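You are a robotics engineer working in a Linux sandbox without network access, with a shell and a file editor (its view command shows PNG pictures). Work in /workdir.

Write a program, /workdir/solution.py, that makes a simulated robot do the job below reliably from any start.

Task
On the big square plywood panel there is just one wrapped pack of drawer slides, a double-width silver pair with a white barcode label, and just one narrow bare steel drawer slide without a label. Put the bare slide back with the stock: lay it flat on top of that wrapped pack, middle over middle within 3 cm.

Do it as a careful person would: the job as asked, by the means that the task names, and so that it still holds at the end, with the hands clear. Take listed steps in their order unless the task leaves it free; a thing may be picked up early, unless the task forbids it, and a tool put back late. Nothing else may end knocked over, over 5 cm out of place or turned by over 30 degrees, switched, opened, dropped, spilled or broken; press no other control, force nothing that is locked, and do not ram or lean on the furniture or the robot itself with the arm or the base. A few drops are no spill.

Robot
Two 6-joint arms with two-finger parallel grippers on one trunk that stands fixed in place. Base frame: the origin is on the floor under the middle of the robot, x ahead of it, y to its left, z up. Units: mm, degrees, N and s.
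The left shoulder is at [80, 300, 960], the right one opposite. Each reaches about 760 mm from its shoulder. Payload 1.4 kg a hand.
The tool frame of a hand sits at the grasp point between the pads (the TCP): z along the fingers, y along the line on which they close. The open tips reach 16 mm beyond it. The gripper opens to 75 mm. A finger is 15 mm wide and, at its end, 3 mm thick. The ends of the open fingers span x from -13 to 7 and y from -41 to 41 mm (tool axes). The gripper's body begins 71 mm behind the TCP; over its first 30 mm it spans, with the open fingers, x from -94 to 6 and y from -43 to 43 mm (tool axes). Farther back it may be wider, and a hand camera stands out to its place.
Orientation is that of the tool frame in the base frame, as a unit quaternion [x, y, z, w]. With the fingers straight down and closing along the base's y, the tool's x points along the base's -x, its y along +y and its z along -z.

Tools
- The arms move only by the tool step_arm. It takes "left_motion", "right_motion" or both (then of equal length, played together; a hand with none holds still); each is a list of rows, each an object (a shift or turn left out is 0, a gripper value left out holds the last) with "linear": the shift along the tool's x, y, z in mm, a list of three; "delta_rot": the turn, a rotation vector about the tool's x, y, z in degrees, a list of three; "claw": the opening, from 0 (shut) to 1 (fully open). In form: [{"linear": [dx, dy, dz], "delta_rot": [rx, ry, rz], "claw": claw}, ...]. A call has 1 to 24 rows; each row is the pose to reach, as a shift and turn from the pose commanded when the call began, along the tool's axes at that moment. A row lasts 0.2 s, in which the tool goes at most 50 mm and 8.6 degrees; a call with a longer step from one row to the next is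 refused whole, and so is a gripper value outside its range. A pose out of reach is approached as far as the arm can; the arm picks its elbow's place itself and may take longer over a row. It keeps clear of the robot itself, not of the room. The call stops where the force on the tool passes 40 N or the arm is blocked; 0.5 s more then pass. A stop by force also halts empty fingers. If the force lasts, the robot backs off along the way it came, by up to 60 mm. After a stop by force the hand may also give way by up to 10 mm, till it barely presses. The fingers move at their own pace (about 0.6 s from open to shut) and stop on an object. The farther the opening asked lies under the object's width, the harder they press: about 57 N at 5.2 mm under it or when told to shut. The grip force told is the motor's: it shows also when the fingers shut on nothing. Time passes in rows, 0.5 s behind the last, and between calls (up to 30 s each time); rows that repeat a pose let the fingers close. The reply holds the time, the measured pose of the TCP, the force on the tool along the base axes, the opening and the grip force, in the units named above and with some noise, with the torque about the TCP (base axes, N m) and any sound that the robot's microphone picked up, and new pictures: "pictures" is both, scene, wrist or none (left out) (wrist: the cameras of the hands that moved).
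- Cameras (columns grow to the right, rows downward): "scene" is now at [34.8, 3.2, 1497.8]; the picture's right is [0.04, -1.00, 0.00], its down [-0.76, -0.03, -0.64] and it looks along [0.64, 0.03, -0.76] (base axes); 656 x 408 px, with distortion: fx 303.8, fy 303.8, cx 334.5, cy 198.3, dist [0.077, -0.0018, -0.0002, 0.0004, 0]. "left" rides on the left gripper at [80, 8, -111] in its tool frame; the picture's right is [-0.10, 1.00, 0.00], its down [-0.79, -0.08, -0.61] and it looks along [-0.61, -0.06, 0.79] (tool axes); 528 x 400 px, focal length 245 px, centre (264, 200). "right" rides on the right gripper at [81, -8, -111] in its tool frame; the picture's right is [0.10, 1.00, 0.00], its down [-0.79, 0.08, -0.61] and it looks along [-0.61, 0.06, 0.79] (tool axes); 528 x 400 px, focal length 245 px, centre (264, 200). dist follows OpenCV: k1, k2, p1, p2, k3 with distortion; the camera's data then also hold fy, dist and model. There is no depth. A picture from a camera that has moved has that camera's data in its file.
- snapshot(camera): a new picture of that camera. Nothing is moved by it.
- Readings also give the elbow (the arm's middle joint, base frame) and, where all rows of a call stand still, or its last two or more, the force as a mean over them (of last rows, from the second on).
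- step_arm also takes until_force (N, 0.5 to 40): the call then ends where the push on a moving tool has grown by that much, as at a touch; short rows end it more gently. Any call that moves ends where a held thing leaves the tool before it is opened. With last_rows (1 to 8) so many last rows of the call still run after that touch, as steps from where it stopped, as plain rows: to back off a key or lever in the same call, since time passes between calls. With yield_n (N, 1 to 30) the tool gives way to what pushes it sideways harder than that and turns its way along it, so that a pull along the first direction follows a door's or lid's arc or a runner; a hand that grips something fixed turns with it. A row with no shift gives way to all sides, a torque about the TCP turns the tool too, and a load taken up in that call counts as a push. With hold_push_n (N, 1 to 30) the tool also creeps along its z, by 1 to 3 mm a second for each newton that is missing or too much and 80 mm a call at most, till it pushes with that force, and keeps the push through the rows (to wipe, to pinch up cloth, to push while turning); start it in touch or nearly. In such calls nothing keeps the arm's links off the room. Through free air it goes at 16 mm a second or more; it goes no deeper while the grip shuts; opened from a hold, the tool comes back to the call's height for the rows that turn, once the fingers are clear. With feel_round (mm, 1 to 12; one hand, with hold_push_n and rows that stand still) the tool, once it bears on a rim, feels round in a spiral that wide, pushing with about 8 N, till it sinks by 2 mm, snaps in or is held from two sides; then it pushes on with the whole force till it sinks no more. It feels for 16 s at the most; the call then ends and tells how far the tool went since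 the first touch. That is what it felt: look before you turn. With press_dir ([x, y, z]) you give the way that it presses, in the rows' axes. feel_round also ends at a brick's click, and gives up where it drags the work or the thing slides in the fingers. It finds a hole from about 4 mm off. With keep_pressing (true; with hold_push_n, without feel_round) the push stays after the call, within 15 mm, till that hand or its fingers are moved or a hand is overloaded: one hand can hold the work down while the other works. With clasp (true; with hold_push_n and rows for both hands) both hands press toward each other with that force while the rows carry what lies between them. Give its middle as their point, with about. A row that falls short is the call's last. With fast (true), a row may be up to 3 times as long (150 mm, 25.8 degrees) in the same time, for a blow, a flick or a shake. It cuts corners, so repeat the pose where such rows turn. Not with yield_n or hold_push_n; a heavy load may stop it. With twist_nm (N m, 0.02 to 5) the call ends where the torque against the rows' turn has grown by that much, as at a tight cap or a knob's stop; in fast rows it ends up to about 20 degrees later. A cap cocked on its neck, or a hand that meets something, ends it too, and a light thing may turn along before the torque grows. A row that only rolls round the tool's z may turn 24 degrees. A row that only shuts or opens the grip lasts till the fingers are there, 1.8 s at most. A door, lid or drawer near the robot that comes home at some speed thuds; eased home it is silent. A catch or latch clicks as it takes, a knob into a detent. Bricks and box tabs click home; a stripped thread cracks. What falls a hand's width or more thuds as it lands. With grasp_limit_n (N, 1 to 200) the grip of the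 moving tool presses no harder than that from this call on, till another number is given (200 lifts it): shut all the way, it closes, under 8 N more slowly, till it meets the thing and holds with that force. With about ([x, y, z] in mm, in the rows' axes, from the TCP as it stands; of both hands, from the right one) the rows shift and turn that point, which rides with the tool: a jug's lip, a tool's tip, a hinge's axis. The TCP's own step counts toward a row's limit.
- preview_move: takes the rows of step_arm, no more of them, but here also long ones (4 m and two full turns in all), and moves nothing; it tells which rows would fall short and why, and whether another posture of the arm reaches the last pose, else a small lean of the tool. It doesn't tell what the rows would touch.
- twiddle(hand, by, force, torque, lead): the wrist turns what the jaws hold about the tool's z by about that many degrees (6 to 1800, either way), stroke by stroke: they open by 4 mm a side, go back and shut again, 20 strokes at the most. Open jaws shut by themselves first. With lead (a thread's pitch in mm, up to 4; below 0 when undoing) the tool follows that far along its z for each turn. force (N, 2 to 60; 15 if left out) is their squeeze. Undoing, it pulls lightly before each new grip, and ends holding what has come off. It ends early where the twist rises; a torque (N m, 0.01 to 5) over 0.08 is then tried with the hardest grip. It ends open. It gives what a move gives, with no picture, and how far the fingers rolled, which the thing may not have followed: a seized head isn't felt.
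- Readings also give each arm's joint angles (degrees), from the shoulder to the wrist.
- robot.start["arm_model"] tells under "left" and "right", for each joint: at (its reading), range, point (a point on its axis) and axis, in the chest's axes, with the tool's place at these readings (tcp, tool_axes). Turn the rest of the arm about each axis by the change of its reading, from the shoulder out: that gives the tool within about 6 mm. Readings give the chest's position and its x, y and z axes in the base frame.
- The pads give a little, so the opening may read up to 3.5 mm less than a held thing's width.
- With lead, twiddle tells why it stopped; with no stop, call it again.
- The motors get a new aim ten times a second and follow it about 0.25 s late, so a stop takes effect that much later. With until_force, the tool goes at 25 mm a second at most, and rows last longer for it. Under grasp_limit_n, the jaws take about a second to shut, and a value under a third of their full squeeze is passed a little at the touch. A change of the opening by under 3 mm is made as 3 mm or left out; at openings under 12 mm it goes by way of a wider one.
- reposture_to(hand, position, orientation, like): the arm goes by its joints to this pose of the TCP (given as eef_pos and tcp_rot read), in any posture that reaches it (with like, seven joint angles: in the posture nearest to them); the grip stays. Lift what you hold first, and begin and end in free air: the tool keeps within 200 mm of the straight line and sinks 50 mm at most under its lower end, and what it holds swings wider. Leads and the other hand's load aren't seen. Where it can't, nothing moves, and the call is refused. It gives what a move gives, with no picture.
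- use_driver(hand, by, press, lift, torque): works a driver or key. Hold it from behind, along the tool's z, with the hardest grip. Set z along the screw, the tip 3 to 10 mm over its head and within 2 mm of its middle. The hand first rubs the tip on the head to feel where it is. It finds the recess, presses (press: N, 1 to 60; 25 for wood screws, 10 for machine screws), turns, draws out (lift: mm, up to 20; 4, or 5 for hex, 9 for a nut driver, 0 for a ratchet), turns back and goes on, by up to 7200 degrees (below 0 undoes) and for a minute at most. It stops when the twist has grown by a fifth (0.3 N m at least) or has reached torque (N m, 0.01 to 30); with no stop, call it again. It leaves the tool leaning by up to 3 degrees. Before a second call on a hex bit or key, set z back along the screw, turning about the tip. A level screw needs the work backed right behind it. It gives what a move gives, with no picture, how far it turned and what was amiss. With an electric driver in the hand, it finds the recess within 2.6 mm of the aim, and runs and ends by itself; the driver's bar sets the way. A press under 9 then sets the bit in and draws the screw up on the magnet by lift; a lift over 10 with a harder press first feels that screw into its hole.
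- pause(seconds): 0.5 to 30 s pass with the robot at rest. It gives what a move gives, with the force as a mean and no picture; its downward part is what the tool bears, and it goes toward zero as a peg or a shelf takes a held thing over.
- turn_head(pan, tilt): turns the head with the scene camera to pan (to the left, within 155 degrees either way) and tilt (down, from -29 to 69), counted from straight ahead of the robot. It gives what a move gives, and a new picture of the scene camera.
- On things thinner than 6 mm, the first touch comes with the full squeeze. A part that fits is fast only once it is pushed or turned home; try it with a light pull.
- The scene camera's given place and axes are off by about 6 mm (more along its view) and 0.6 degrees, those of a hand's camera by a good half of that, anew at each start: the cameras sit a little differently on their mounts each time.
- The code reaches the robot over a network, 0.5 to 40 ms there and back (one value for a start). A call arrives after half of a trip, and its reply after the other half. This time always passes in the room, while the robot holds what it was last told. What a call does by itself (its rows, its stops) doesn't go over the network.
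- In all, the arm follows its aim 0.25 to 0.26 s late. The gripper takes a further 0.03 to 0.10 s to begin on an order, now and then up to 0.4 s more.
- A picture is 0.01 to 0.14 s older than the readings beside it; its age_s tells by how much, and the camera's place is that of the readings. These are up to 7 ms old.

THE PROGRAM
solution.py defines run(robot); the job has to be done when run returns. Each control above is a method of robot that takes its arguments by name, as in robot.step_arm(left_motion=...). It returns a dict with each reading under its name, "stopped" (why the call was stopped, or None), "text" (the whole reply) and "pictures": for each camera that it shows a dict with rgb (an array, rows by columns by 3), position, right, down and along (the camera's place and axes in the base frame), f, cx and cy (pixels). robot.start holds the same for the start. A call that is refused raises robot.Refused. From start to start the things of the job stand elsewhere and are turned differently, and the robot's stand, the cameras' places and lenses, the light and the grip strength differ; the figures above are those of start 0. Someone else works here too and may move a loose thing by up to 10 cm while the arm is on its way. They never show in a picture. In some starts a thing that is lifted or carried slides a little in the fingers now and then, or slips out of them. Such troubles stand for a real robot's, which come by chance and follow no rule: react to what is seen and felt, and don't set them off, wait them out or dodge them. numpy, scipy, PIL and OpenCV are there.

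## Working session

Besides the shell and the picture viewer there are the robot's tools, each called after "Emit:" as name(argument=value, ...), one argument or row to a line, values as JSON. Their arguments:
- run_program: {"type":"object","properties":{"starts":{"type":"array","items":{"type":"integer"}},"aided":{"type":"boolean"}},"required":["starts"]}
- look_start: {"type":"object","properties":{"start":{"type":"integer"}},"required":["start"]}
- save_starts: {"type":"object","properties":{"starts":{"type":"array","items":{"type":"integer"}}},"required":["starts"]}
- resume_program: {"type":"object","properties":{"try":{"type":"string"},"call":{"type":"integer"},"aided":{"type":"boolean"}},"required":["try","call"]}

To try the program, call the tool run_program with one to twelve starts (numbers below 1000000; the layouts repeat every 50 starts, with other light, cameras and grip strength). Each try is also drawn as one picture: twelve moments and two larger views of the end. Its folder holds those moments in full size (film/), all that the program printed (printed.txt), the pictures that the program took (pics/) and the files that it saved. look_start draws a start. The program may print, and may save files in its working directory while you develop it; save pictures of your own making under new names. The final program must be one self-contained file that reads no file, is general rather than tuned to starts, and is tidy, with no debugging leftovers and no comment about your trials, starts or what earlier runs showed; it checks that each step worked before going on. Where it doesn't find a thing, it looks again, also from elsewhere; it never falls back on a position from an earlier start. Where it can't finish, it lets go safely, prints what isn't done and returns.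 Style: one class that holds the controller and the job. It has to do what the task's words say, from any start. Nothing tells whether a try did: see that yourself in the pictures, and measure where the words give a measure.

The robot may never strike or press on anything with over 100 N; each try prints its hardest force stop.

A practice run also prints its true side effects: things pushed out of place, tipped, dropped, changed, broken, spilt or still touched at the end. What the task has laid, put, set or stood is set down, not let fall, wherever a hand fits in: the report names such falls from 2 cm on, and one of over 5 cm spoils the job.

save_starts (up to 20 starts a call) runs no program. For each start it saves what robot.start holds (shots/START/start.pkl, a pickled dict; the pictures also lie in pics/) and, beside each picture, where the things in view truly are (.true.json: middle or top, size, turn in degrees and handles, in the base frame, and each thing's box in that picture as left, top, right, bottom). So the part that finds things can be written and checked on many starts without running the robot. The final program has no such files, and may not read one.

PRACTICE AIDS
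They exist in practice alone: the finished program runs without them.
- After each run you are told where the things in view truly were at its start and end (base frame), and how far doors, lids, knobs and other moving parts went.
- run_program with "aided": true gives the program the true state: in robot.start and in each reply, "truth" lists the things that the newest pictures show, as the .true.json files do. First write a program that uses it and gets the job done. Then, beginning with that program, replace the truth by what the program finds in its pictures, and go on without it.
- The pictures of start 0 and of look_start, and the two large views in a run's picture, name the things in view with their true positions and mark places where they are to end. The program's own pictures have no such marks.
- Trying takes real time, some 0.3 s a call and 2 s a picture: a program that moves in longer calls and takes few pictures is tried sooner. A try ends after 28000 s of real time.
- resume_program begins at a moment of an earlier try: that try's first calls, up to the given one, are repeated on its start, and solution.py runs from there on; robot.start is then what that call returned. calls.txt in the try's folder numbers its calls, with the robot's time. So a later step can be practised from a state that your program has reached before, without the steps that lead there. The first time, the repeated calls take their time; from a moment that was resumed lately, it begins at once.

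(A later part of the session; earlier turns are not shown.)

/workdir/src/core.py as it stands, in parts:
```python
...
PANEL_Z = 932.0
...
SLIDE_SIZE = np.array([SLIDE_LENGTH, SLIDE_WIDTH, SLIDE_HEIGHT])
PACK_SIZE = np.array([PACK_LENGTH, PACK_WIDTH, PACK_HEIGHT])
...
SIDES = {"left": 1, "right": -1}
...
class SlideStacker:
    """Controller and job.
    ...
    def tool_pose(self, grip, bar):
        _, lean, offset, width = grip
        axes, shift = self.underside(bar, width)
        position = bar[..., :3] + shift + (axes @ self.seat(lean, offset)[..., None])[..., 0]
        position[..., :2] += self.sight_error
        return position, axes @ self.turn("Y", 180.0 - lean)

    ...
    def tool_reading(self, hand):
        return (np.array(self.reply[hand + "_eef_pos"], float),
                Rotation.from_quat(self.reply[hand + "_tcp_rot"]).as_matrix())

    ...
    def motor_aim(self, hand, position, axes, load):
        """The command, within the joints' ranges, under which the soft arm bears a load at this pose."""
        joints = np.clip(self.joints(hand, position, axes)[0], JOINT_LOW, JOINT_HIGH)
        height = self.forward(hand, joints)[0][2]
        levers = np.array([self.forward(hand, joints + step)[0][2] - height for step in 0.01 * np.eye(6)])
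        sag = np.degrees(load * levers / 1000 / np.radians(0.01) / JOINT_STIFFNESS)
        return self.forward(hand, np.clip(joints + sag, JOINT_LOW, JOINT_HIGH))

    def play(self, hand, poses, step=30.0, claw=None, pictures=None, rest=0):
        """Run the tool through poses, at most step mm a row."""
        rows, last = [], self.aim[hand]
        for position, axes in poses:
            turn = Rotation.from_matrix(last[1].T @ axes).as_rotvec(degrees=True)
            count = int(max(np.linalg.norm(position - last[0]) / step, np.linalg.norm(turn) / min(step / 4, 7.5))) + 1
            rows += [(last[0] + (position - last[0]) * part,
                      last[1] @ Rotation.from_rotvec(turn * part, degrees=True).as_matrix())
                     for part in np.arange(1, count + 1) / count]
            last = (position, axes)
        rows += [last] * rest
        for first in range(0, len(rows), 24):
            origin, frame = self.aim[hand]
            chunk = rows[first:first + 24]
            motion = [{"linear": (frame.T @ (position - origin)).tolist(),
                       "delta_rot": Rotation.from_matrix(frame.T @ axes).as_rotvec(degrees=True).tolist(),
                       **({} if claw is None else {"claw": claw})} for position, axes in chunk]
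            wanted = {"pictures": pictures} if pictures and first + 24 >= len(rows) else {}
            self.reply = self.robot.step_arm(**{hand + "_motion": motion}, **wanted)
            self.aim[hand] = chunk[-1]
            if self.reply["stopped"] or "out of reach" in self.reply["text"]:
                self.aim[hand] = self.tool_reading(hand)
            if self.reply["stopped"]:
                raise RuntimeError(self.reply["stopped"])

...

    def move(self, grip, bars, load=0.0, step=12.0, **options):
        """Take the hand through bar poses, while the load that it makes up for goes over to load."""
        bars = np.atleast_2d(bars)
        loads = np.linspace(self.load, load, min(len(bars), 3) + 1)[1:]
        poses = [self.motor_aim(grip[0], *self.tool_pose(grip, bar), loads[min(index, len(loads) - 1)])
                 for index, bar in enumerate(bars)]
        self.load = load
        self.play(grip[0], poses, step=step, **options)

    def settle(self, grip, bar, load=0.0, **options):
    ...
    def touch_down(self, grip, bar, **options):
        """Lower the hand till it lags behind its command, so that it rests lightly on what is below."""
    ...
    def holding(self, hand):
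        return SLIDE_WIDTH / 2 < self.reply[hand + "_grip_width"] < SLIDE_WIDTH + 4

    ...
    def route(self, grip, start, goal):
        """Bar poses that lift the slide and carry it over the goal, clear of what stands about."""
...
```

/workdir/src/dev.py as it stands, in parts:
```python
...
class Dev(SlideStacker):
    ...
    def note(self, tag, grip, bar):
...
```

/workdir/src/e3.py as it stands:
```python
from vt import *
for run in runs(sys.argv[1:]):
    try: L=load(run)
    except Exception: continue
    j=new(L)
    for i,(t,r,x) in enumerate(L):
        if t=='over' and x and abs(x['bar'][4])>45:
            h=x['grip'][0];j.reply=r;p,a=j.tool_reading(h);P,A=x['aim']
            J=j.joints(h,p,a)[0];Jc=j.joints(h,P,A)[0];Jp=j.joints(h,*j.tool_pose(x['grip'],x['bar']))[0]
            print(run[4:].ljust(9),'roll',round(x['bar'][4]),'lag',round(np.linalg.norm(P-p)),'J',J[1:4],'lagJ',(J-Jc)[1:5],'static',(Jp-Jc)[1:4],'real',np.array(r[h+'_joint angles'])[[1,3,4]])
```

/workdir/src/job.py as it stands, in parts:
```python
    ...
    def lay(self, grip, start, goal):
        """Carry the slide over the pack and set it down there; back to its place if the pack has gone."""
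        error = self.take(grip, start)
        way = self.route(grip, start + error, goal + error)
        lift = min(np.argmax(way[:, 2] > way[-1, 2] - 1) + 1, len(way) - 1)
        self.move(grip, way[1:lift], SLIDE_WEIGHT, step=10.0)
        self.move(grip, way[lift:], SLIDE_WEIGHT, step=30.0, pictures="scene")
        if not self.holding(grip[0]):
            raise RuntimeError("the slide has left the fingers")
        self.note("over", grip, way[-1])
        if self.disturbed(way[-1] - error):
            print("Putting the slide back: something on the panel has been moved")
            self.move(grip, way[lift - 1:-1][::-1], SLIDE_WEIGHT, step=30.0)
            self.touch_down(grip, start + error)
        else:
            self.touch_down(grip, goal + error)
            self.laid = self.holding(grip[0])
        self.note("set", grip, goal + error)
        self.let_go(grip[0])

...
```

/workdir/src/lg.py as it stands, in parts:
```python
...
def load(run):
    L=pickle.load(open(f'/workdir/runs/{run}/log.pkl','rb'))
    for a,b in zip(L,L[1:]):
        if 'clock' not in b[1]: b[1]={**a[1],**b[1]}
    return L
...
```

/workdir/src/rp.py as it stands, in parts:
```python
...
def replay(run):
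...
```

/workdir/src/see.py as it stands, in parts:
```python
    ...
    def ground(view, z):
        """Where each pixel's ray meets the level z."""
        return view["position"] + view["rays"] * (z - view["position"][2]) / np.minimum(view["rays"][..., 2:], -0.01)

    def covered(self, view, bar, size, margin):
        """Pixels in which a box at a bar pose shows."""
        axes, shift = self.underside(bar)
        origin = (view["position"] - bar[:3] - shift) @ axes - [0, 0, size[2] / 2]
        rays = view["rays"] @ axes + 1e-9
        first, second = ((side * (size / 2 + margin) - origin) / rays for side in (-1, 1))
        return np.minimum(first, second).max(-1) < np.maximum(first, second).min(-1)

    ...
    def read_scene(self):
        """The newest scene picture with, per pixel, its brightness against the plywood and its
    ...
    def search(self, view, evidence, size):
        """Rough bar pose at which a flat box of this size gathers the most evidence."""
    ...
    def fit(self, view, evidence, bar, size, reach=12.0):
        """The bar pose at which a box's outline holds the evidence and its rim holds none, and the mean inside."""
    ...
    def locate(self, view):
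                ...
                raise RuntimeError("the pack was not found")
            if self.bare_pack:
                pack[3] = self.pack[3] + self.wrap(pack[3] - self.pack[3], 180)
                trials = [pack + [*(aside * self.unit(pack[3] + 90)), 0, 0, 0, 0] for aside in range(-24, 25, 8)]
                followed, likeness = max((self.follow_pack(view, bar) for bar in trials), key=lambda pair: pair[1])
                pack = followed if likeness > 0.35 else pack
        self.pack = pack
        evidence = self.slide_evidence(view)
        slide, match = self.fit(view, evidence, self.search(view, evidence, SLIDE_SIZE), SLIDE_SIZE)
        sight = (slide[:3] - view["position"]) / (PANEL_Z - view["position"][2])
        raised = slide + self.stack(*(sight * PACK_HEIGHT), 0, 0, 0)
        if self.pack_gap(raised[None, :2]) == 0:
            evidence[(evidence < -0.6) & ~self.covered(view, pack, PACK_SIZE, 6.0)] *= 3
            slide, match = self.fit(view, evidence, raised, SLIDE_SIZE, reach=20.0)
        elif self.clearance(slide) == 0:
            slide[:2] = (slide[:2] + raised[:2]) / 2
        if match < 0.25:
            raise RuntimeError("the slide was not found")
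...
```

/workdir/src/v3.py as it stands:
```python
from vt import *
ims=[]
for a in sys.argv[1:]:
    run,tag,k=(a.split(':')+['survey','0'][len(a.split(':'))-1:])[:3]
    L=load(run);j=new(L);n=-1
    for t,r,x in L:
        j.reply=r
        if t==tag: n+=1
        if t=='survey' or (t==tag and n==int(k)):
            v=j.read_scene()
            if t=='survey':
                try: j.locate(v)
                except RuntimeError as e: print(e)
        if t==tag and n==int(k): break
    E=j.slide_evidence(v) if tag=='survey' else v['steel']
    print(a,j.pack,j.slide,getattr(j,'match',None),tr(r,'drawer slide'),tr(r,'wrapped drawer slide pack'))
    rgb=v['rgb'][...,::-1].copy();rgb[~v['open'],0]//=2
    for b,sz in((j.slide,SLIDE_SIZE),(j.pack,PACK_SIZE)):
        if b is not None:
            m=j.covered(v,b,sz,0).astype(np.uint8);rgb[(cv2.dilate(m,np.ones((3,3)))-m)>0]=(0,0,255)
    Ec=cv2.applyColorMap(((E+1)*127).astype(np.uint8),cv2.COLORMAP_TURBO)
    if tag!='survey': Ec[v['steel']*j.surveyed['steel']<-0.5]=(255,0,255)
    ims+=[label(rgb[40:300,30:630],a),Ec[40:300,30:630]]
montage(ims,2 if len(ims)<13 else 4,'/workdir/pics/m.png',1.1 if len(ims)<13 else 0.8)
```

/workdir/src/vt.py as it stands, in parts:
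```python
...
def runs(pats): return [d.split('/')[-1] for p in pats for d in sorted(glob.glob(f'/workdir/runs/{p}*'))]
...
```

```bash
cd /workdir/src; mkdir -p v4s; cp core.py see.py job.py v4s/; cat reg.py; python - <<'EOF'
import re
def sub(f,a,b):
    t=open(f).read(); assert t.count(a)==1,(f,a,t.count(a)); open(f,'w').write(t.replace(a,b))
sub('see.py','''        slide, match = self.fit(view, evidence, self.search(view, evidence, SLIDE_SIZE), SLIDE_SIZE)
''','''        trust = np.where(self.covered(view, pack, PACK_SIZE, 2.0), 0.4, 1.0)  # a nudged pack shows change by itself
        slide, match = self.fit(view, evidence, self.search(view, trust * evidence, SLIDE_SIZE), SLIDE_SIZE)
''')
sub('core.py','''        for first in range(0, len(rows), 24):
            origin, frame = self.aim[hand]
            chunk = rows[first:first + 24]
''','''        for end in range(len(rows), 0, -24)[::-1]:
            origin, frame = self.aim[hand]
            chunk = rows[max(end - 24, 0):end]
''')
sub('core.py','''if pictures and first + 24 >= len(rows) else {}''','''if pictures and end == len(rows) else {}''')
sub('core.py','''    def move(self, grip, bars, load=0.0, step=12.0, **options):
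        """Take the hand through bar poses, while the load that it makes up for goes over to load."""
''','''    def move(self, grip, bars, load=0.0, step=12.0, ease=0.0, **options):
        """Take the hand through bar poses, while the load that it makes up for goes over to load.

        At the end, ease newtons of it are left to the joints' friction: an arm that comes to rest
        too far from its command counts as blocked.
        """
''')
sub('core.py','''        self.load = load
        self.play(grip[0], poses, step=step, **options)
''','''        if ease:
            poses.append(self.motor_aim(grip[0], *self.tool_pose(grip, bars[-1]), load - ease))
        self.load = load
        self.play(grip[0], poses, step=step, **options)
''')
sub('job.py','''        way = self.route(grip, start + error, goal + error)
''','''        goal = goal + error / 2  # the closing fingers move the slide about as much as the hand
        way = self.route(grip, start + error, goal)
''')
sub('job.py','''SLIDE_WEIGHT, step=30.0, pictures="scene")''','''SLIDE_WEIGHT, step=30.0, ease=2.0, pictures="scene")''')
sub('job.py','''            self.touch_down(grip, goal + error)
            self.laid = self.holding(grip[0])
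        self.note("set", grip, goal + error)''','''            self.touch_down(grip, goal)
            self.laid = self.holding(grip[0])
        self.note("set", grip, goal)''')
EOF
cat core.py see.py job.py dev.py > ../solution.py; ls *.pkl ../*.pkl 2>/dev/null; nproc
```

```text
from vt import *
from multiprocessing import Pool
import os
def one(run):
    try: L=load(run)
    except Exception: return []
    j=new(L);out=[];n=-1
    for i,(tag,r,x) in enumerate(L):
        j.reply=r
        if tag=='survey':
            n+=1
            s,p=tr(r,'drawer slide'),tr(r,'wrapped drawer slide pack')
            j.like=-1
            try: j.locate(j.read_scene())
            except RuntimeError as e: out.append((run,n,None,str(e)));continue
            if s is None or p is None: continue
            es,ep=err(j.slide,s),err(j.pack,p)
            q=[q for q in r['truth'] if q['name']=='drawer slide'][0]
            out.append((run,n,es-ep,j.slide[2]>940,q['centre'][2],q['tilt'],j.match,j.like,(s-p)[:2],j.pack[:4].copy()))
    return out
if __name__=='__main__':
    with Pool(2) as p: res=[o for l in p.map(one,runs(sys.argv[2:]),1) for o in l]
    pickle.dump(res,open(sys.argv[1],'wb'))
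    on=[o for o in res if o[2] is not None and o[4]>945]
    off=[o for o in res if o[2] is not None and o[4]<=945]
    for name,g in(('on',on),('off',off)):
        e=np.array([o[2] for o in g]);print(name,len(g),'mean',e.mean(0),'rms',np.sqrt((e**2).mean(0)),'q90',np.quantile(np.linalg.norm(e[:,:2],axis=1),[.5,.9,.99]))
    for o in res:
        if o[2] is None: print(o)
        elif (o[4]>945 and np.linalg.norm(o[2][:2])>9) or np.linalg.norm(o[2][:2])>16 or (o[3]!=(o[4]>950) ): print(o[0],o[1],o[2],'ON' if o[3] else 'off','z',o[4],'t',o[5],'m%.2f l%.2f'%(o[6],o[7]),o[8])
2
```

Emit:
run_program(
  starts=[125,166,153,167,162,137,138,175,187,216,202,203],
  aided=true,
)

```text
start 125: the program ran to its end; ended at 103 s after 50 calls; force stops 0; side effects: none; picture: runs/028_start125/film.png
truly, at the start (base frame, mm): drawer slide middle [544.0, -39.0, 938.0], turned 90.0 degrees; wrapped drawer slide pack middle [812.0, 102.0, 939.0], turned -92.0 degrees; slide inner rail middle [544.0, -44.0, 942.0], slid to -0.0 (shut 0.0, open 240.0); slide middle rail middle [544.0, -39.0, 936.0], slid to 0.0 (shut 0.0, open 240.0); tape measure middle [800.0, -400.0, 965.0], turned 90.0 degrees
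truly, at the end (base frame, mm): drawer slide middle [812.0, 99.0, 953.0], turned 87.0 degrees; wrapped drawer slide pack middle [812.0, 102.0, 939.0], turned -92.0 degrees
truly, parts that move: slide inner rail slides from 0 (shut) to 240 (open) mm: -0 at the start, -0 to -0 on the way, 0 at the end; slide middle rail slides from 0 (shut) to 240 (open) mm: 0 at the start, 0 to 0 on the way, 0 at the end
S [554 -28 932 90] m0.70 e25 gap 188 miss [-263 -137] TRUE [-268 -141] z938 t0 yaw2 abs[10 10]
 plan shift ('left', -30, 110) -4 [552 131  90  -8] 
 hover n0 w[-3  0]/0.91
S [541 125 932 90] m0.85 e15 gap 198 miss [-276  16] TRUE [-277  17] z938 t0 yaw2 abs[6 6]
 plan lay ('left', 30, 0) 4 [817 109 -91  68] 
 hover n0 w[-10   0]/0.80
Trying again: stopped in row 17 (left hand): the arm was blocked; the commanded pose is now the measured one
S [815 105 947 88] m0.67 e289 gap 0 miss [-1 -3] TRUE [0 -3] z953 t0 yaw-1 abs[3 6]
Done: the slide lies on the pack, 4 mm from its middle, where it came to rest after a slip or a stop.

start 166: the program ran to its end; ended at 132 s after 66 calls; force stops 0; side effects: none; picture: runs/028_start166/film.png
truly, at the start (base frame, mm): drawer slide middle [587.0, -55.0, 938.0], turned 90.0 degrees; wrapped drawer slide pack middle [805.0, 80.0, 939.0], turned 75.0 degrees; slide inner rail middle [587.0, -60.0, 942.0], slid to -0.0 (shut 0.0, open 240.0); slide middle rail middle [587.0, -55.0, 936.0], slid to -0.0 (shut 0.0, open 240.0)
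truly, at the end (base frame, mm): drawer slide middle [792.0, 81.0, 953.0], turned 90.0 degrees; wrapped drawer slide pack middle [805.0, 80.0, 939.0], turned 75.0 degrees
truly, parts that move: slide inner rail slides from 0 (shut) to 240 (open) mm: -0 at the start, -0 to -0 on the way, 0 at the end; slide middle rail slides from 0 (shut) to 240 (open) mm: -0 at the start, -0 to -0 on the way, 0 at the end
S [606 -60 932 90] m0.55 e122 gap 91 miss [-223 -132] TRUE [-218 -135] z938 t0 yaw15 abs[19 -5]
 plan DRAG [-85.  -0.]
 hover n0 w[-18   0]/0.88
S [528 -60 932 80] m0.66 e43 gap 184 miss [-301 -132] TRUE [-295 -134] z938 t0 yaw5 abs[18 -6]
 plan shift ('right', 25, -110) 0 [524  41  80   0] DRAG [-9.9  1.7]
 hover n0 w[-17   0]/0.86
S [528 44 932 80] m0.61 e45 gap 202 miss [-301 -27] TRUE [-293 -29] z938 t0 yaw5 abs[16 -6]
 plan lay ('left', 30, 0) 8 [824  75 -89  68] DRAG [-9.9  1.7]
 hover n0 w[-21   0]/0.88
Trying again: stopped in row 19 (left hand): the arm was blocked; the commanded pose is now the measured one
S [815 77 947 88] m0.86 e332 gap 0 miss [-14  5] TRUE [-13  1] z953 t0 yaw15 abs[23 -3]
Done: the slide lies on the pack, 16 mm from its middle, where it came to rest after a slip or a stop.

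start 153: the program ran to its end; ended at 62 s after 28 calls; force stops 0; side effects: none; picture: runs/028_start153/film.png
truly, at the start (base frame, mm): drawer slide middle [526.0, -129.0, 938.0], turned 90.0 degrees; wrapped drawer slide pack middle [763.0, -21.0, 939.0], turned -80.0 degrees; slide inner rail middle [526.0, -134.0, 942.0], slid to -0.0 (shut 0.0, open 240.0); slide middle rail middle [526.0, -129.0, 936.0], slid to 0.0 (shut 0.0, open 240.0)
truly, at the end (base frame, mm): drawer slide middle [761.0, -21.0, 953.0], turned 99.0 degrees; wrapped drawer slide pack middle [763.0, -21.0, 939.0], turned -80.0 degrees
truly, parts that move: slide inner rail slides from 0 (shut) to 240 (open) mm: -0 at the start, -0 to -0 on the way, 0 at the end; slide middle rail slides from 0 (shut) to 240 (open) mm: 0 at the start, 0 to 0 on the way, 0 at the end
S [530 -133 932  90] m0.54 e60 gap 141 miss [-236 -109] TRUE [-237 -108] z938 t0 yaw-10 abs[4 -4]
 plan lay ('right', 30, 0) -4 [772 -22 100 -68] DRAG [-15.  -0.]
 hover n0 w[-4  0]/0.86
 over foot 968 z 991 lag 83
S [761 -28 947 99] m0.80 e292 gap 0 miss [-6 -3] TRUE [-2 0] z953 t0 yaw-1 abs[0 -7]
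Done: the slide lies on the pack, 7 mm from its middle.

start 167: the program ran to its end; ended at 132 s after 65 calls; force stops 0; side effects: none; picture: runs/028_start167/film.png
truly, at the start (base frame, mm): drawer slide middle [599.0, -84.0, 938.0], turned 90.0 degrees; wrapped drawer slide pack middle [736.0, 82.0, 939.0], turned -101.0 degrees; slide inner rail middle [599.0, -89.0, 942.0], slid to -0.0 (shut 0.0, open 240.0); slide middle rail middle [599.0, -84.0, 936.0], slid to 0.0 (shut 0.0, open 240.0)
truly, at the end (base frame, mm): drawer slide middle [738.0, 75.0, 953.0], turned 77.0 degrees; wrapped drawer slide pack middle [736.0, 82.0, 939.0], turned -101.0 degrees
truly, parts that move: slide inner rail slides from 0 (shut) to 240 (open) mm: -0 at the start, -0 to -0 on the way, 0 at the end; slide middle rail slides from 0 (shut) to 240 (open) mm: 0 at the start, 0 to 0 on the way, 0 at the end
S [599 -89 932 90] m0.58 e131 gap 15 miss [-131 -163] TRUE [-137 -166] z938 t0 yaw11 abs[0 -5]
 plan DRAG [-85.   -0.3]
 hover n0 w[2 0]/0.71
S [518 -87 932 94] m0.59 e51 gap 90 miss [-211 -161] TRUE [-217 -164] z938 t0 yaw15 abs[0 -5]
 plan shift ('left', 35, -160) 0 [511  12 -85   0] 
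 hover n0 w[0 0]/0.78
S [508 10 932 93] m0.58 e42 gap 97 miss [-221 -62] TRUE [-227 -67] z938 t0 yaw14 abs[0 -4]
 plan lay ('left', 35, 0) 4 [ 734   75 -100   56] 
 hover n0 w[0 0]/0.80
 over foot 962 z 985 lag 63
S [731 68 947 77] m0.73 e266 gap 0 miss [1 -5] TRUE [2 -7] z953 t0 yaw-2 abs[-6 -6]
Done: the slide lies on the pack, 6 mm from its middle.

start 162: the program ran to its end; ended at 235 s after 116 calls; force stops 0; side effects: none; picture: runs/028_start162/film.png
truly, at the start (base frame, mm): drawer slide middle [528.0, -111.0, 938.0], turned 90.0 degrees; wrapped drawer slide pack middle [770.0, 136.0, 939.0], turned -124.0 degrees; slide inner rail middle [528.0, -116.0, 942.0], slid to -0.0 (shut 0.0, open 240.0); slide middle rail middle [528.0, -111.0, 936.0], slid to -0.0 (shut 0.0, open 240.0)
truly, at the end (base frame, mm): drawer slide middle [775.0, 131.0, 953.0], turned 55.0 degrees; wrapped drawer slide pack middle [770.0, 136.0, 939.0], turned -124.0 degrees
truly, parts that move: slide inner rail slides from 0 (shut) to 240 (open) mm: -0 at the start, -0 to -0 on the way, 0 at the end; slide middle rail slides from 0 (shut) to 240 (open) mm: -0 at the start, -0 to -0 on the way, 0 at the end
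S [536 -105 932  89] m0.62 e59 gap 40 miss [-243 -245] TRUE [-242 -247] z938 t0 yaw34 abs[8 5]
 plan shift ('right', -20, 225) 8 [538 154 -90   4] DRAG [-20.    0.2]
 hover n0 w[-6  0]/0.92
S [521 -104 932  89] m0.69 e44 gap 55 miss [-258 -243] TRUE [-256 -247] z938 t0 yaw34 abs[7 6]
 plan shift ('left', -15, 195) -4 [523 135  89  -8] DRAG [-10.    0.1]
 hover n0 w[-12   0]/0.92
Trying again: stopped in row 11 (left hand): the held thing left the tool; the commanded pose is now the measured one
S [520 -6 932 88] m0.67 e44 gap 58 miss [-259 -145] TRUE [-258 -149] z938 t0 yaw33 abs[8 6]
 plan shift ('left', -30, 60) 0 [525 153  88  -4] 
 hover n0 w[-10   0]/1.06
S [519 151 932 87] m0.61 e42 gap 67 miss [-260  12] TRUE [-261  10] z938 t0 yaw32 abs[10 5]
 plan lay ('left', 5, 0) 8 [ 785  138 -124   64] 
 hover n0 w[-12   0]/1.06
Trying again: stopped in row 10 (left hand): the held thing left the tool; the commanded pose is now the measured one
S [518 153 932 86] m0.60 e42 gap 71 miss [-261  13] TRUE [-261  12] z938 t0 yaw31 abs[9 5]
 plan lay ('left', 5, 0) 8 [ 785  138 -124   62] 
 hover n0 w[-12   0]/1.03
Trying again: stopped in row 13 (left hand): the held thing left the tool; the commanded pose is now the measured one
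S [528 157 932 84] m0.59 e52 gap 67 miss [-251  17] TRUE [-251  15] z938 t0 yaw29 abs[9 6]
 plan lay ('left', 5, 0) 8 [ 785  138 -124   64] DRAG [-14.9   1.4]
 hover n0 w[-11   0]/1.00
 over foot 952 z 981 lag 76
S [781 134 947 56] m0.75 e304 gap 0 miss [1 -4] TRUE [5 -5] z953 t0 yaw-1 abs[6 3]
Done: the slide lies on the pack, 5 mm from its middle.

start 137: the program ran to its end; ended at 137 s after 68 calls; force stops 0; side effects: none; picture: runs/028_start137/film.png
truly, at the start (base frame, mm): drawer slide middle [586.0, -141.0, 938.0], turned 90.0 degrees; wrapped drawer slide pack middle [809.0, 101.0, 939.0], turned 77.0 degrees; slide inner rail middle [586.0, -146.0, 942.0], slid to -0.0 (shut 0.0, open 240.0); slide middle rail middle [586.0, -141.0, 936.0], slid to -0.0 (shut 0.0, open 240.0); tape measure middle [800.0, -300.0, 965.0], turned 90.0 degrees
truly, at the end (base frame, mm): drawer slide middle [790.0, 94.0, 953.0], turned 78.0 degrees; wrapped drawer slide pack middle [809.0, 101.0, 939.0], turned 78.0 degrees
truly, parts that move: slide inner rail slides from 0 (shut) to 240 (open) mm: -0 at the start, -0 to -0 on the way, 0 at the end; slide middle rail slides from 0 (shut) to 240 (open) mm: -0 at the start, -0 to -0 on the way, 0 at the end
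S [595 -149 932  89] m0.62 e68 gap 103 miss [-224 -239] TRUE [-223 -242] z938 t0 yaw13 abs[9 -8]
 plan DRAG [-35.   0.]
 hover n0 w[-10   0]/0.94
S [563 -148 932  93] m0.60 e36 gap 135 miss [-256 -238] TRUE [-254 -242] z938 t0 yaw16 abs[8 -7]
 plan shift ('left', -15, 225) -4 [562 131  93  -8] 
 hover n0 w[-10   0]/0.90
S [566 144 932 95] m0.61 e43 gap 115 miss [-253  54] TRUE [-251  48] z938 t0 yaw18 abs[8 -4]
 plan lay ('left', 25, 0) 8 [ 813   91 -102   68] DRAG [-10.  -1.]
 hover n0 w[-8  0]/0.63
 over foot 967 z 999 lag 76
S [804 83 947 76] m0.88 e280 gap 0 miss [-16 -5] TRUE [-19 -7] z953 t0 yaw0 abs[14 -10]
Done: the slide lies on the pack, 17 mm from its middle.

start 138: the program ran to its end; ended at 58 s after 25 calls; force stops 0; side effects: none; picture: runs/028_start138/film.png
truly, at the start (base frame, mm): drawer slide middle [414.0, -236.0, 938.0], turned 90.0 degrees; wrapped drawer slide pack middle [636.0, 125.0, 939.0], turned -82.0 degrees; slide inner rail middle [414.0, -241.0, 942.0], slid to -0.0 (shut 0.0, open 240.0); slide middle rail middle [414.0, -236.0, 936.0], slid to 0.0 (shut 0.0, open 240.0); tape measure middle [600.0, -400.0, 965.0], turned 90.0 degrees
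truly, at the end (base frame, mm): drawer slide middle [648.0, 138.0, 953.0], turned 98.0 degrees; wrapped drawer slide pack middle [636.0, 125.0, 939.0], turned -82.0 degrees; tape measure middle [600.0, -400.0, 965.0], turned 90.0 degrees
truly, parts that move: slide inner rail slides from 0 (shut) to 240 (open) mm: -0 at the start, -0 to -0 on the way, 0 at the end; slide middle rail slides from 0 (shut) to 240 (open) mm: 0 at the start, 0 to 0 on the way, 0 at the end
S [419 -238 932  90] m0.81 e95 gap 169 miss [-223 -364] TRUE [-222 -361] z938 t0 yaw-8 abs[5 -2]
 plan lay ('right', -20, 0) 0 [647 133 -82  56] 
 hover n0 w[-2  0]/1.02
 over foot 947 z 984 lag 58
S [654 136 947 98] m0.87 e335 gap 0 miss [10 9] TRUE [12 13] z953 t0 yaw0 abs[6 -1]
Done: the slide lies on the pack, 15 mm from its middle.

start 175: the program ran to its end; ended at 105 s after 50 calls; force stops 0; side effects: drawer slide was let fall 2 cm into its place; picture: runs/028_start175/film.png
truly, at the start (base frame, mm): drawer slide middle [544.0, -39.0, 938.0], turned 90.0 degrees; wrapped drawer slide pack middle [812.0, 102.0, 939.0], turned -92.0 degrees; slide inner rail middle [544.0, -44.0, 942.0], slid to -0.0 (shut 0.0, open 240.0); slide middle rail middle [544.0, -39.0, 936.0], slid to 0.0 (shut 0.0, open 240.0); tape measure middle [800.0, -400.0, 965.0], turned 90.0 degrees
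truly, at the end (base frame, mm): drawer slide middle [817.0, 97.0, 953.0], turned 87.0 degrees; wrapped drawer slide pack middle [812.0, 102.0, 939.0], turned -92.0 degrees
truly, parts that move: slide inner rail slides from 0 (shut) to 240 (open) mm: -0 at the start, -0 to -0 on the way, 0 at the end; slide middle rail slides from 0 (shut) to 240 (open) mm: 0 at the start, 0 to 0 on the way, 0 at the end
S [546 -33 932 90] m0.60 e27 gap 187 miss [-263 -138] TRUE [-268 -141] z938 t0 yaw2 abs[2 5]
 plan shift ('left', -30, 110) -4 [546 126  90  -8] 
 hover n0 w[2 0]/0.99
S [536 123 932 91] m0.73 e18 gap 193 miss [-273  19] TRUE [-272  18] z938 t0 yaw3 abs[-3 3]
 plan lay ('left', 30, 0) 4 [809 106 -91  68] 
 hover n0 w[1 0]/0.87
 over foot 947 z 978 lag 74
S [811 100 947 85] m0.83 e293 gap 0 miss [1 -3] TRUE [5 -5] z953 t0 yaw-1 abs[-5 3]
Done: the slide lies on the pack, 4 mm from its middle.

start 187: the program ran to its end; ended at 174 s after 83 calls; force stops 0; side effects: none; picture: runs/028_start187/film.png
truly, at the start (base frame, mm): drawer slide middle [586.0, -141.0, 938.0], turned 90.0 degrees; wrapped drawer slide pack middle [809.0, 101.0, 939.0], turned 77.0 degrees; slide inner rail middle [586.0, -146.0, 942.0], slid to -0.0 (shut 0.0, open 240.0); slide middle rail middle [586.0, -141.0, 936.0], slid to -0.0 (shut 0.0, open 240.0); tape measure middle [800.0, -300.0, 965.0], turned 90.0 degrees
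truly, at the end (base frame, mm): drawer slide middle [796.0, 98.0, 953.0], turned 79.0 degrees; wrapped drawer slide pack middle [809.0, 101.0, 939.0], turned 78.0 degrees
truly, parts that move: slide inner rail slides from 0 (shut) to 240 (open) mm: -0 at the start, -0 to -0 on the way, 0 at the end; slide middle rail slides from 0 (shut) to 240 (open) mm: -0 at the start, -0 to -0 on the way, 0 at the end
S [578 -147 932  90] m0.57 e67 gap 97 miss [-218 -232] TRUE [-223 -242] z938 t0 yaw13 abs[-7 -6]
 plan shift ('right', -25, 110) 11 [558  92 -90   8] DRAG [-30.   0.]
 hover n0 w[0 0]/0.89
S [545 -150 932  87] m0.64 e34 gap 130 miss [-251 -235] TRUE [-255 -243] z938 t0 yaw11 abs[-8 -8]
 plan shift ('right', 35, -160) -8 [539 150  87  -8] 
 hover n0 w[11  0]/0.75
Trying again: the fingers missed the slide
S [552 -148 932  89] m0.44 e40 gap 124 miss [-244 -234] TRUE [-248 -243] z938 t0 yaw13 abs[-8 -6]
 plan shift ('right', -25, 160) 11 [552 131 -90   8] 
 hover n0 w[3 0]/0.92
S [550 130 932 87] m0.51 e42 gap 140 miss [-246  44] TRUE [-251  42] z938 t0 yaw10 abs[-7 -12]
 plan lay ('left', 25, 0) 8 [ 801   85 -102   68] 
 hover n0 w[ 6 -1]/0.82
 over foot 961 z 994 lag 80
S [783 87 947 78] m0.87 e274 gap 0 miss [-13  1] TRUE [-13 -3] z953 t0 yaw1 abs[-12 -10]
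Done: the slide lies on the pack, 14 mm from its middle.

start 216: the program ran to its end; ended at 186 s after 90 calls; force stops 0; side effects: drawer slide was let fall 2 cm into its place; picture: runs/028_start216/film.png
truly, at the start (base frame, mm): drawer slide middle [587.0, -55.0, 938.0], turned 90.0 degrees; wrapped drawer slide pack middle [805.0, 80.0, 939.0], turned 75.0 degrees; slide inner rail middle [587.0, -60.0, 942.0], slid to -0.0 (shut 0.0, open 240.0); slide middle rail middle [587.0, -55.0, 936.0], slid to -0.0 (shut 0.0, open 240.0)
truly, at the end (base frame, mm): drawer slide middle [804.0, 68.0, 953.0], turned 74.0 degrees; wrapped drawer slide pack middle [805.0, 80.0, 939.0], turned 75.0 degrees
truly, parts that move: slide inner rail slides from 0 (shut) to 240 (open) mm: -0 at the start, -0 to -0 on the way, 0 at the end; slide middle rail slides from 0 (shut) to 240 (open) mm: -0 at the start, -0 to -0 on the way, 0 at the end
S [588 -58 932 89] m0.51 e116 gap 80 miss [-212 -132] TRUE [-218 -135] z938 t0 yaw15 abs[1 -3]
 plan shift ('right', -30, 160) 11 [519 101 -90   0] DRAG [-75.    0.4]
 hover n0 w[0 0]/0.92
S [520 -59 932 93] m0.54 e48 gap 141 miss [-280 -133] TRUE [-286 -136] z938 t0 yaw19 abs[1 -3]
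 plan shift ('left', 30, -110) 4 [522 141 -86   4] 
 hover n0 w[-7  0]/0.98
S [500 144 932 93] m0.60 e30 gap 161 miss [-300  70] TRUE [-308  67] z938 t0 yaw18 abs[3 -2]
 plan lay ('left', 15, 0) 4 [ 806   72 -104   68] DRAG [15.  1.]
 hover n0 w[-9 -1]/0.95
 over foot 962 z 989 lag 84
Putting the slide back: something on the panel has been moved
S [479 145 932 92] m0.87 e10 gap 188 miss [-320  71] TRUE [-324  66] z938 t0 yaw17 abs[-1 0]
 plan lay ('left', 20, 0) 0 [ 807   72 -104   68] DRAG [35.   1.2]
 hover n0 w[-5  0]/1.02
 over foot 957 z 984 lag 88
S [795 66 947 75] m0.67 e325 gap 0 miss [-4 -7] TRUE [-1 -12] z953 t0 yaw-1 abs[-8 -1]
Done: the slide lies on the pack, 9 mm from its middle.

start 202: the program ran to its end; ended at 109 s after 53 calls; force stops 0; side effects: none; picture: runs/028_start202/film.png
truly, at the start (base frame, mm): drawer slide middle [540.0, -64.0, 938.0], turned 90.0 degrees; wrapped drawer slide pack middle [756.0, 86.0, 939.0], turned -99.0 degrees; slide inner rail middle [540.0, -69.0, 942.0], slid to 0.0 (shut 0.0, open 240.0); slide middle rail middle [540.0, -64.0, 936.0], slid to -0.0 (shut 0.0, open 240.0); tape measure middle [800.0, -400.0, 965.0], turned 90.0 degrees
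truly, at the end (base frame, mm): drawer slide middle [749.0, 87.0, 953.0], turned 82.0 degrees; wrapped drawer slide pack middle [756.0, 86.0, 939.0], turned -99.0 degrees
truly, parts that move: slide inner rail slides from 0 (shut) to 240 (open) mm: 0 at the start, 0 to 0 on the way, 0 at the end; slide middle rail slides from 0 (shut) to 240 (open) mm: -0 at the start, -0 to -0 on the way, -0 at the end
S [533 -66 932 90] m0.79 e20 gap 106 miss [-209 -149] TRUE [-216 -150] z938 t0 yaw9 abs[-6 -2]
 plan shift ('left', -30, 160) 0 [530  73  90  -4] 
 hover n0 w[9 0]/1.01
S [527 77 932 91] m0.80 e18 gap 105 miss [-215  -5] TRUE [-219  -6] z938 t0 yaw10 abs[-9 -2]
 plan lay ('left', 35, 0) 4 [746  83 -97  60] 
 hover n0 w[10  0]/0.90
 over foot 975 z 1002 lag 76
S [736 84 947 83] m0.88 e227 gap 0 miss [-6 1] TRUE [-7 1] z953 t0 yaw1 abs[-12 -2]
Done: the slide lies on the pack, 7 mm from its middle.

start 203: the program ran to its end; ended at 92 s after 44 calls; force stops 0; side effects: none; picture: runs/028_start203/film.png
truly, at the start (base frame, mm): drawer slide middle [526.0, -129.0, 938.0], turned 90.0 degrees; wrapped drawer slide pack middle [763.0, -21.0, 939.0], turned -80.0 degrees; slide inner rail middle [526.0, -134.0, 942.0], slid to -0.0 (shut 0.0, open 240.0); slide middle rail middle [526.0, -129.0, 936.0], slid to 0.0 (shut 0.0, open 240.0)
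truly, at the end (base frame, mm): drawer slide middle [764.0, -17.0, 953.0], turned 99.0 degrees; wrapped drawer slide pack middle [763.0, -21.0, 939.0], turned -80.0 degrees
truly, parts that move: slide inner rail slides from 0 (shut) to 240 (open) mm: -0 at the start, -0 to -0 on the way, 0 at the end; slide middle rail slides from 0 (shut) to 240 (open) mm: 0 at the start, 0 to 0 on the way, 0 at the end
S [542 -123 932  90] m0.61 e58 gap 145 miss [-239 -110] TRUE [-237 -108] z938 t0 yaw-10 abs[16 5]
 plan lay ('right', 30, 0) -8 [781 -12 100 -68] DRAG [-25.   -0.3]
 hover n0 w[-18   0]/0.92
S [516 -125 932  89] m0.69 e32 gap 165 miss [-265 -113] TRUE [-263 -108] z938 t0 yaw-11 abs[16 3]
 plan lay ('right', 30, 0) 0 [787 -10 100 -68] 
 hover n0 w[-13   0]/0.79
 over foot 965 z 991 lag 84
S [781 -6 947 100] m0.70 e300 gap 0 miss [0 5] TRUE [1 4] z953 t0 yaw-1 abs[17 10]
Done: the slide lies on the pack, 6 mm from its middle.
```

```bash
cd /workdir/src; time timeout 560 python reg.py /tmp/r1.pkl 021 022 025 027
```

```text
on 79 mean [-0.8  0.7 -0. ] rms [5.3 3.5 1.2] q90 [ 4.   8.4 20.4]
off 133 mean [-0.7  1.5 -0.1] rms [3.9 3.5 0.5] q90 [ 4.   8.2 12.8]
025_start125 15 [ 5.5 -0.5 -4. ] off z 954.0 t 180 m0.72 l0.59 [-44.   7.]
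025_start125 16 [ 5.5 -1.9 -4. ] off z 954.0 t 180 m0.71 l0.59 [-44.   8.]
025_start125 17 [ 7.7  1.7 -3.9] off z 954.0 t 180 m0.71 l0.59 [-46.   8.]
025_start125 18 [12.7 -2.5  3.4] off z 950.0 t 173 m0.85 l0.72 [-79.   7.]
025_start152 6 [-2.6  1.7 -0.1] off z 953.0 t 0 m0.95 l0.56 [-35.   5.]
025_start153 8 [-5.2 -7.5 -0.2] ON z 953.0 t 0 m0.67 l0.63 [ 1. 12.]
025_start162 9 [2.6 9.  0.5] ON z 953.0 t 0 m0.79 l0.60 [ -1. -18.]
025_start162 13 [ 2.4  6.5 -0.5] off z 953.0 t 176 m0.78 l0.71 [ 44. -68.]
027_start125 2 [9.  4.8 1. ] off z 953.0 t 0 m0.67 l0.64 [-47.   4.]
027_start137 4 [33.  -0.7  0.5] off z 954.0 t 90 m0.54 l0.66 [-73.   3.]
027_start79 1 [-16.2   4.5  -0.2] ON z 953.0 t 0 m0.88 l0.54 [-28. -30.]
real	2m12.762s
user	3m48.533s
sys	0m26.891s
```

```bash
cd /workdir/src; python e3.py 028; python rp.py 028; python v3.py 028_start216:over:0 028_start216:survey:3 028_start187:survey:1 028_start187:survey:2
```

```text
start137  roll 76 lag 76 J [58.2 37.9 12.1] lagJ [1.8 2.3 7.6 0.5] static [ 4.8 -4.7  7.4] real [58.5 51.1 -1.4]
start138  roll 62 lag 58 J [51.8 39.  27.7] lagJ [ 1.5  1.8  6.1 -0.5] static [2.2 0.1 4.8] real [52.1 52.3 14.1]
start153  roll -72 lag 83 J [57.1 37.2 17.8] lagJ [ 2.1  2.4  8.6 -0.2] static [ 3.2 -1.5  5.9] real [57.5 50.3  4.3]
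start162  roll 68 lag 76 J [53.5 38.7 28. ] lagJ [2.1 2.1 7.8 0.7] static [ 6.  -6.8  8. ] real [53.8 52.1 14.3]
start167  roll 60 lag 63 J [49.5 39.8 33.4] lagJ [1.7 1.8 7.  1.1] static [1.8 0.8 4.2] real [49.7 53.4 19.6]
start175  roll 78 lag 74 J [59.9 36.8  8. ] lagJ [1.7 2.2 7.5 0.3] static [1.4 1.9 4.4] real [60.2 50.1 -5.6]
start187  roll 78 lag 80 J [59.6 37.5  9.4] lagJ [2.  2.4 8.  0.4] static [-0.3  5.1  2.8] real [60.  50.6 -3.9]
start202  roll 64 lag 76 J [53.4 37.6 28.5] lagJ [1.8 3.  7.1 1. ] static [-1.7  7.3  1.4] real [53.6 50.9 14.9]
start203  roll -74 lag 84 J [58.6 36.5 14.9] lagJ [ 2.1  2.6  8.2 -0.3] static [ 6.8 -8.6  9.3] real [59.  49.6  1.6]
start216  roll 76 lag 84 J [59.4 36.3 13.1] lagJ [2.4 2.2 8.1 0.1] static [ 5.2 -5.4  7.8] real [59.8 49.4 -0.3]
start216  roll 80 lag 88 J [61.7 36.2  7.6] lagJ [2.3 2.6 8.4 0.2] static [ 3.8 -2.8  6.7] real [62.1 49.4 -6. ]
028_start125 41 row 17 of 17 dt 4.5
    13 [ 754.6  117.3 1099.4] [-13.9  50.1  38.1  10.2 -18.1 -86.3]
    14 [ 765.5  117.2 1101.7] [-13.8  52.9  37.3   3.3 -18.1 -87.5]
    15 [ 776.3  117.2 1103.2] [-13.5  56.6  34.9  -2.7 -18.1 -88.7]
    16 [ 777.2  117.  1087.5] [-13.5  57.   35.4  -1.4 -18.1 -88.5]
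    17 [ 778.1  116.8 1071.8] [-13.5  57.6  35.6   0.  -18.1 -88.2]
   now [770.2 116.  990.4] [-13.8  59.4  38.3   8.1 -17.8 -85.3] [2.2, -0.3, 0.4] [13.8, 59.7, 0.0, 51.5, -5.4, 72.2, -85.3]
    ['clock: 84.4'] []
028_start166 57 row 19 of 19 dt 4.8
    15 [ 745.8   79.  1100.1] [-18.1  50.5  38.2   8.2 -13.9 -85.1]
    16 [ 756.8   81.4 1102.1] [-17.8  53.3  37.6   1.3 -13.2 -86.5]
    17 [ 768.6   83.7 1103.4] [-17.5  57.2  33.8  -2.5 -12.7 -87.7]
    18 [ 769.5   83.4 1087.7] [-17.5  57.6  34.3  -1.2 -12.7 -87.4]
    19 [ 770.4   83.1 1071.9] [-17.5  58.2  34.5   0.2 -12.8 -87.2]
   now [758.3  82.1 971.1] [-17.7  60.4  37.8  10.6 -13.  -84.4] [-3.1, 1.1, 0.1] [17.7, 60.8, 0.0, 50.8, -2.8, 76.9, -84.4]
    ['clock: 115.0'] []
028_start216:over:0 [800.8  74.2 932.   75.1   0.    0. ] [500.  144.4 932.   93.9   0.    0. ] 0.6016980198221271 [760.  80.  74.] [805.  80.  75.]
028_start216:survey:3 [800.8  74.2 932.   75.1   0.    0. ] [480. 146. 932.  92.   0.   0.] 0.8737424439227465 [481. 146.  92.] [805.  80.  75.]
028_start187:survey:1 [797.   85.9 932.   77.9   0.    0. ] [ 546.  -150.   932.    87.4    0.     0. ] 0.6424786454284552 [ 554. -142.   88.] [809. 101.  77.]
028_start187:survey:2 [797.   85.9 932.   77.9   0.    0. ] [ 552.  -148.5  932.    89.8    0.     0. ] 0.4406285468204868 [ 561. -142.   90.] [809. 101.  77.]
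```

View /workdir/pics/m.png

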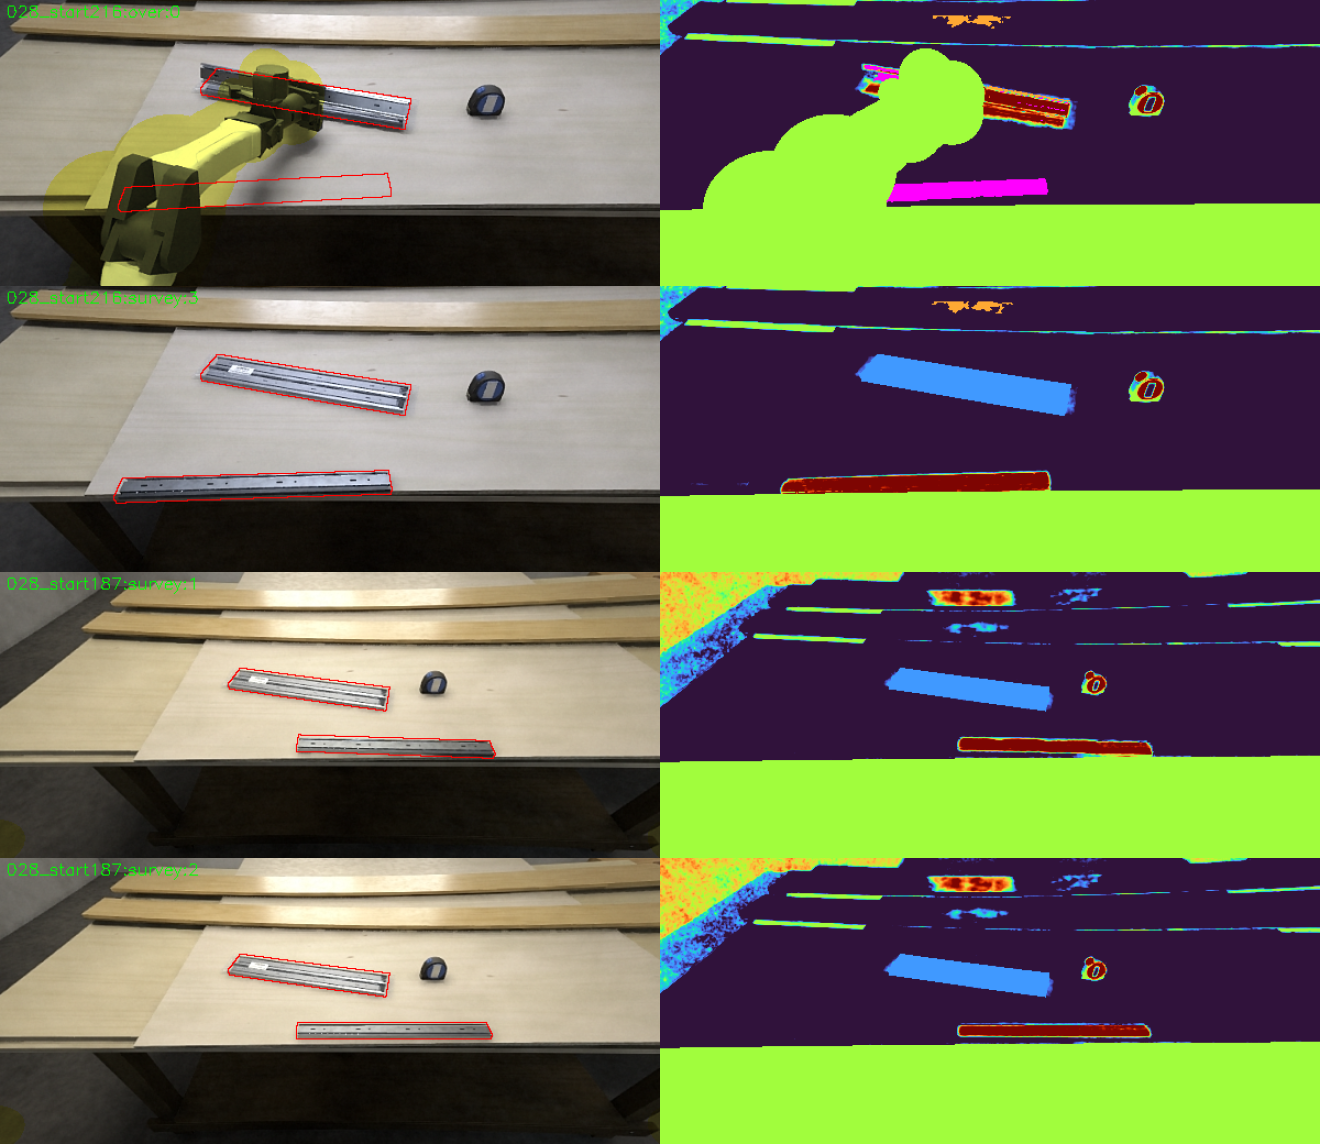

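```bash
cd /workdir/src; cat > e6.py <<'EOF'
from rp import *
def dist(self, carried=None):
    view = self.read_scene()
    points = self.ground(view, PANEL_Z)
    flipped = view["steel"] * self.surveyed["steel"] < -0.5
    flipped &= (points[..., 0] < 1000) & (np.abs(points[..., 1]) < 650)
    for hand in SIDES:
        position, axes = self.tool_reading(hand)
        flipped &= np.linalg.norm((points - position + 50 * axes[:, 2])[..., :2], axis=-1) > 130
    if carried is not None:
        c=self.covered(view, carried, SLIDE_SIZE, 45.0)
        flipped &= ~np.where(view["steel"] > 0, c, self.covered(view, self.slide, SLIDE_SIZE, 15.0))
        f=ndimage.binary_opening(flipped, np.ones((3, 3)))
        print(run,carried,f.sum(),(f&(view['steel']>0)).sum(),np.argwhere(f).mean(0) if f.any() else '',file=sys.stderr)
        if f.sum()>40:
            im=view['rgb'][...,::-1].copy();im[c,1]//=2;im[f]=(0,0,255);im0=self.surveyed['rgb'][...,::-1].copy()
            cv2.imwrite('/workdir/pics/m.png',cv2.resize(np.vstack([im[60:260,150:500],im0[60:260,150:500]]),None,fx=3,fy=3,interpolation=0))
    return orig(self,carried)
orig=SlideStacker.disturbed;SlideStacker.disturbed=dist
for run in runs(sys.argv[1:]): replay(run)
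EOF
python e6.py 028_start216 028_start175 028_start203; grep -l "Putting" ../runs/02*/printed.txt
```

```text
../runs/028_start216/printed.txt028_start216 [ 808.2   72.9  993.  -104.8   76.     0. ] 93 0 [109.3 233.8]
028_start216 [ 802.1   73.3  993.  -105.    80.     0. ] 46 0 [108.9 233.2]
028_start175 [807.5 106.9 993.  -91.4  78.    0. ] 0 0 
028_start203 [791.6 -10.8 993.  100.3 -74.    0. ] 0 0 
```

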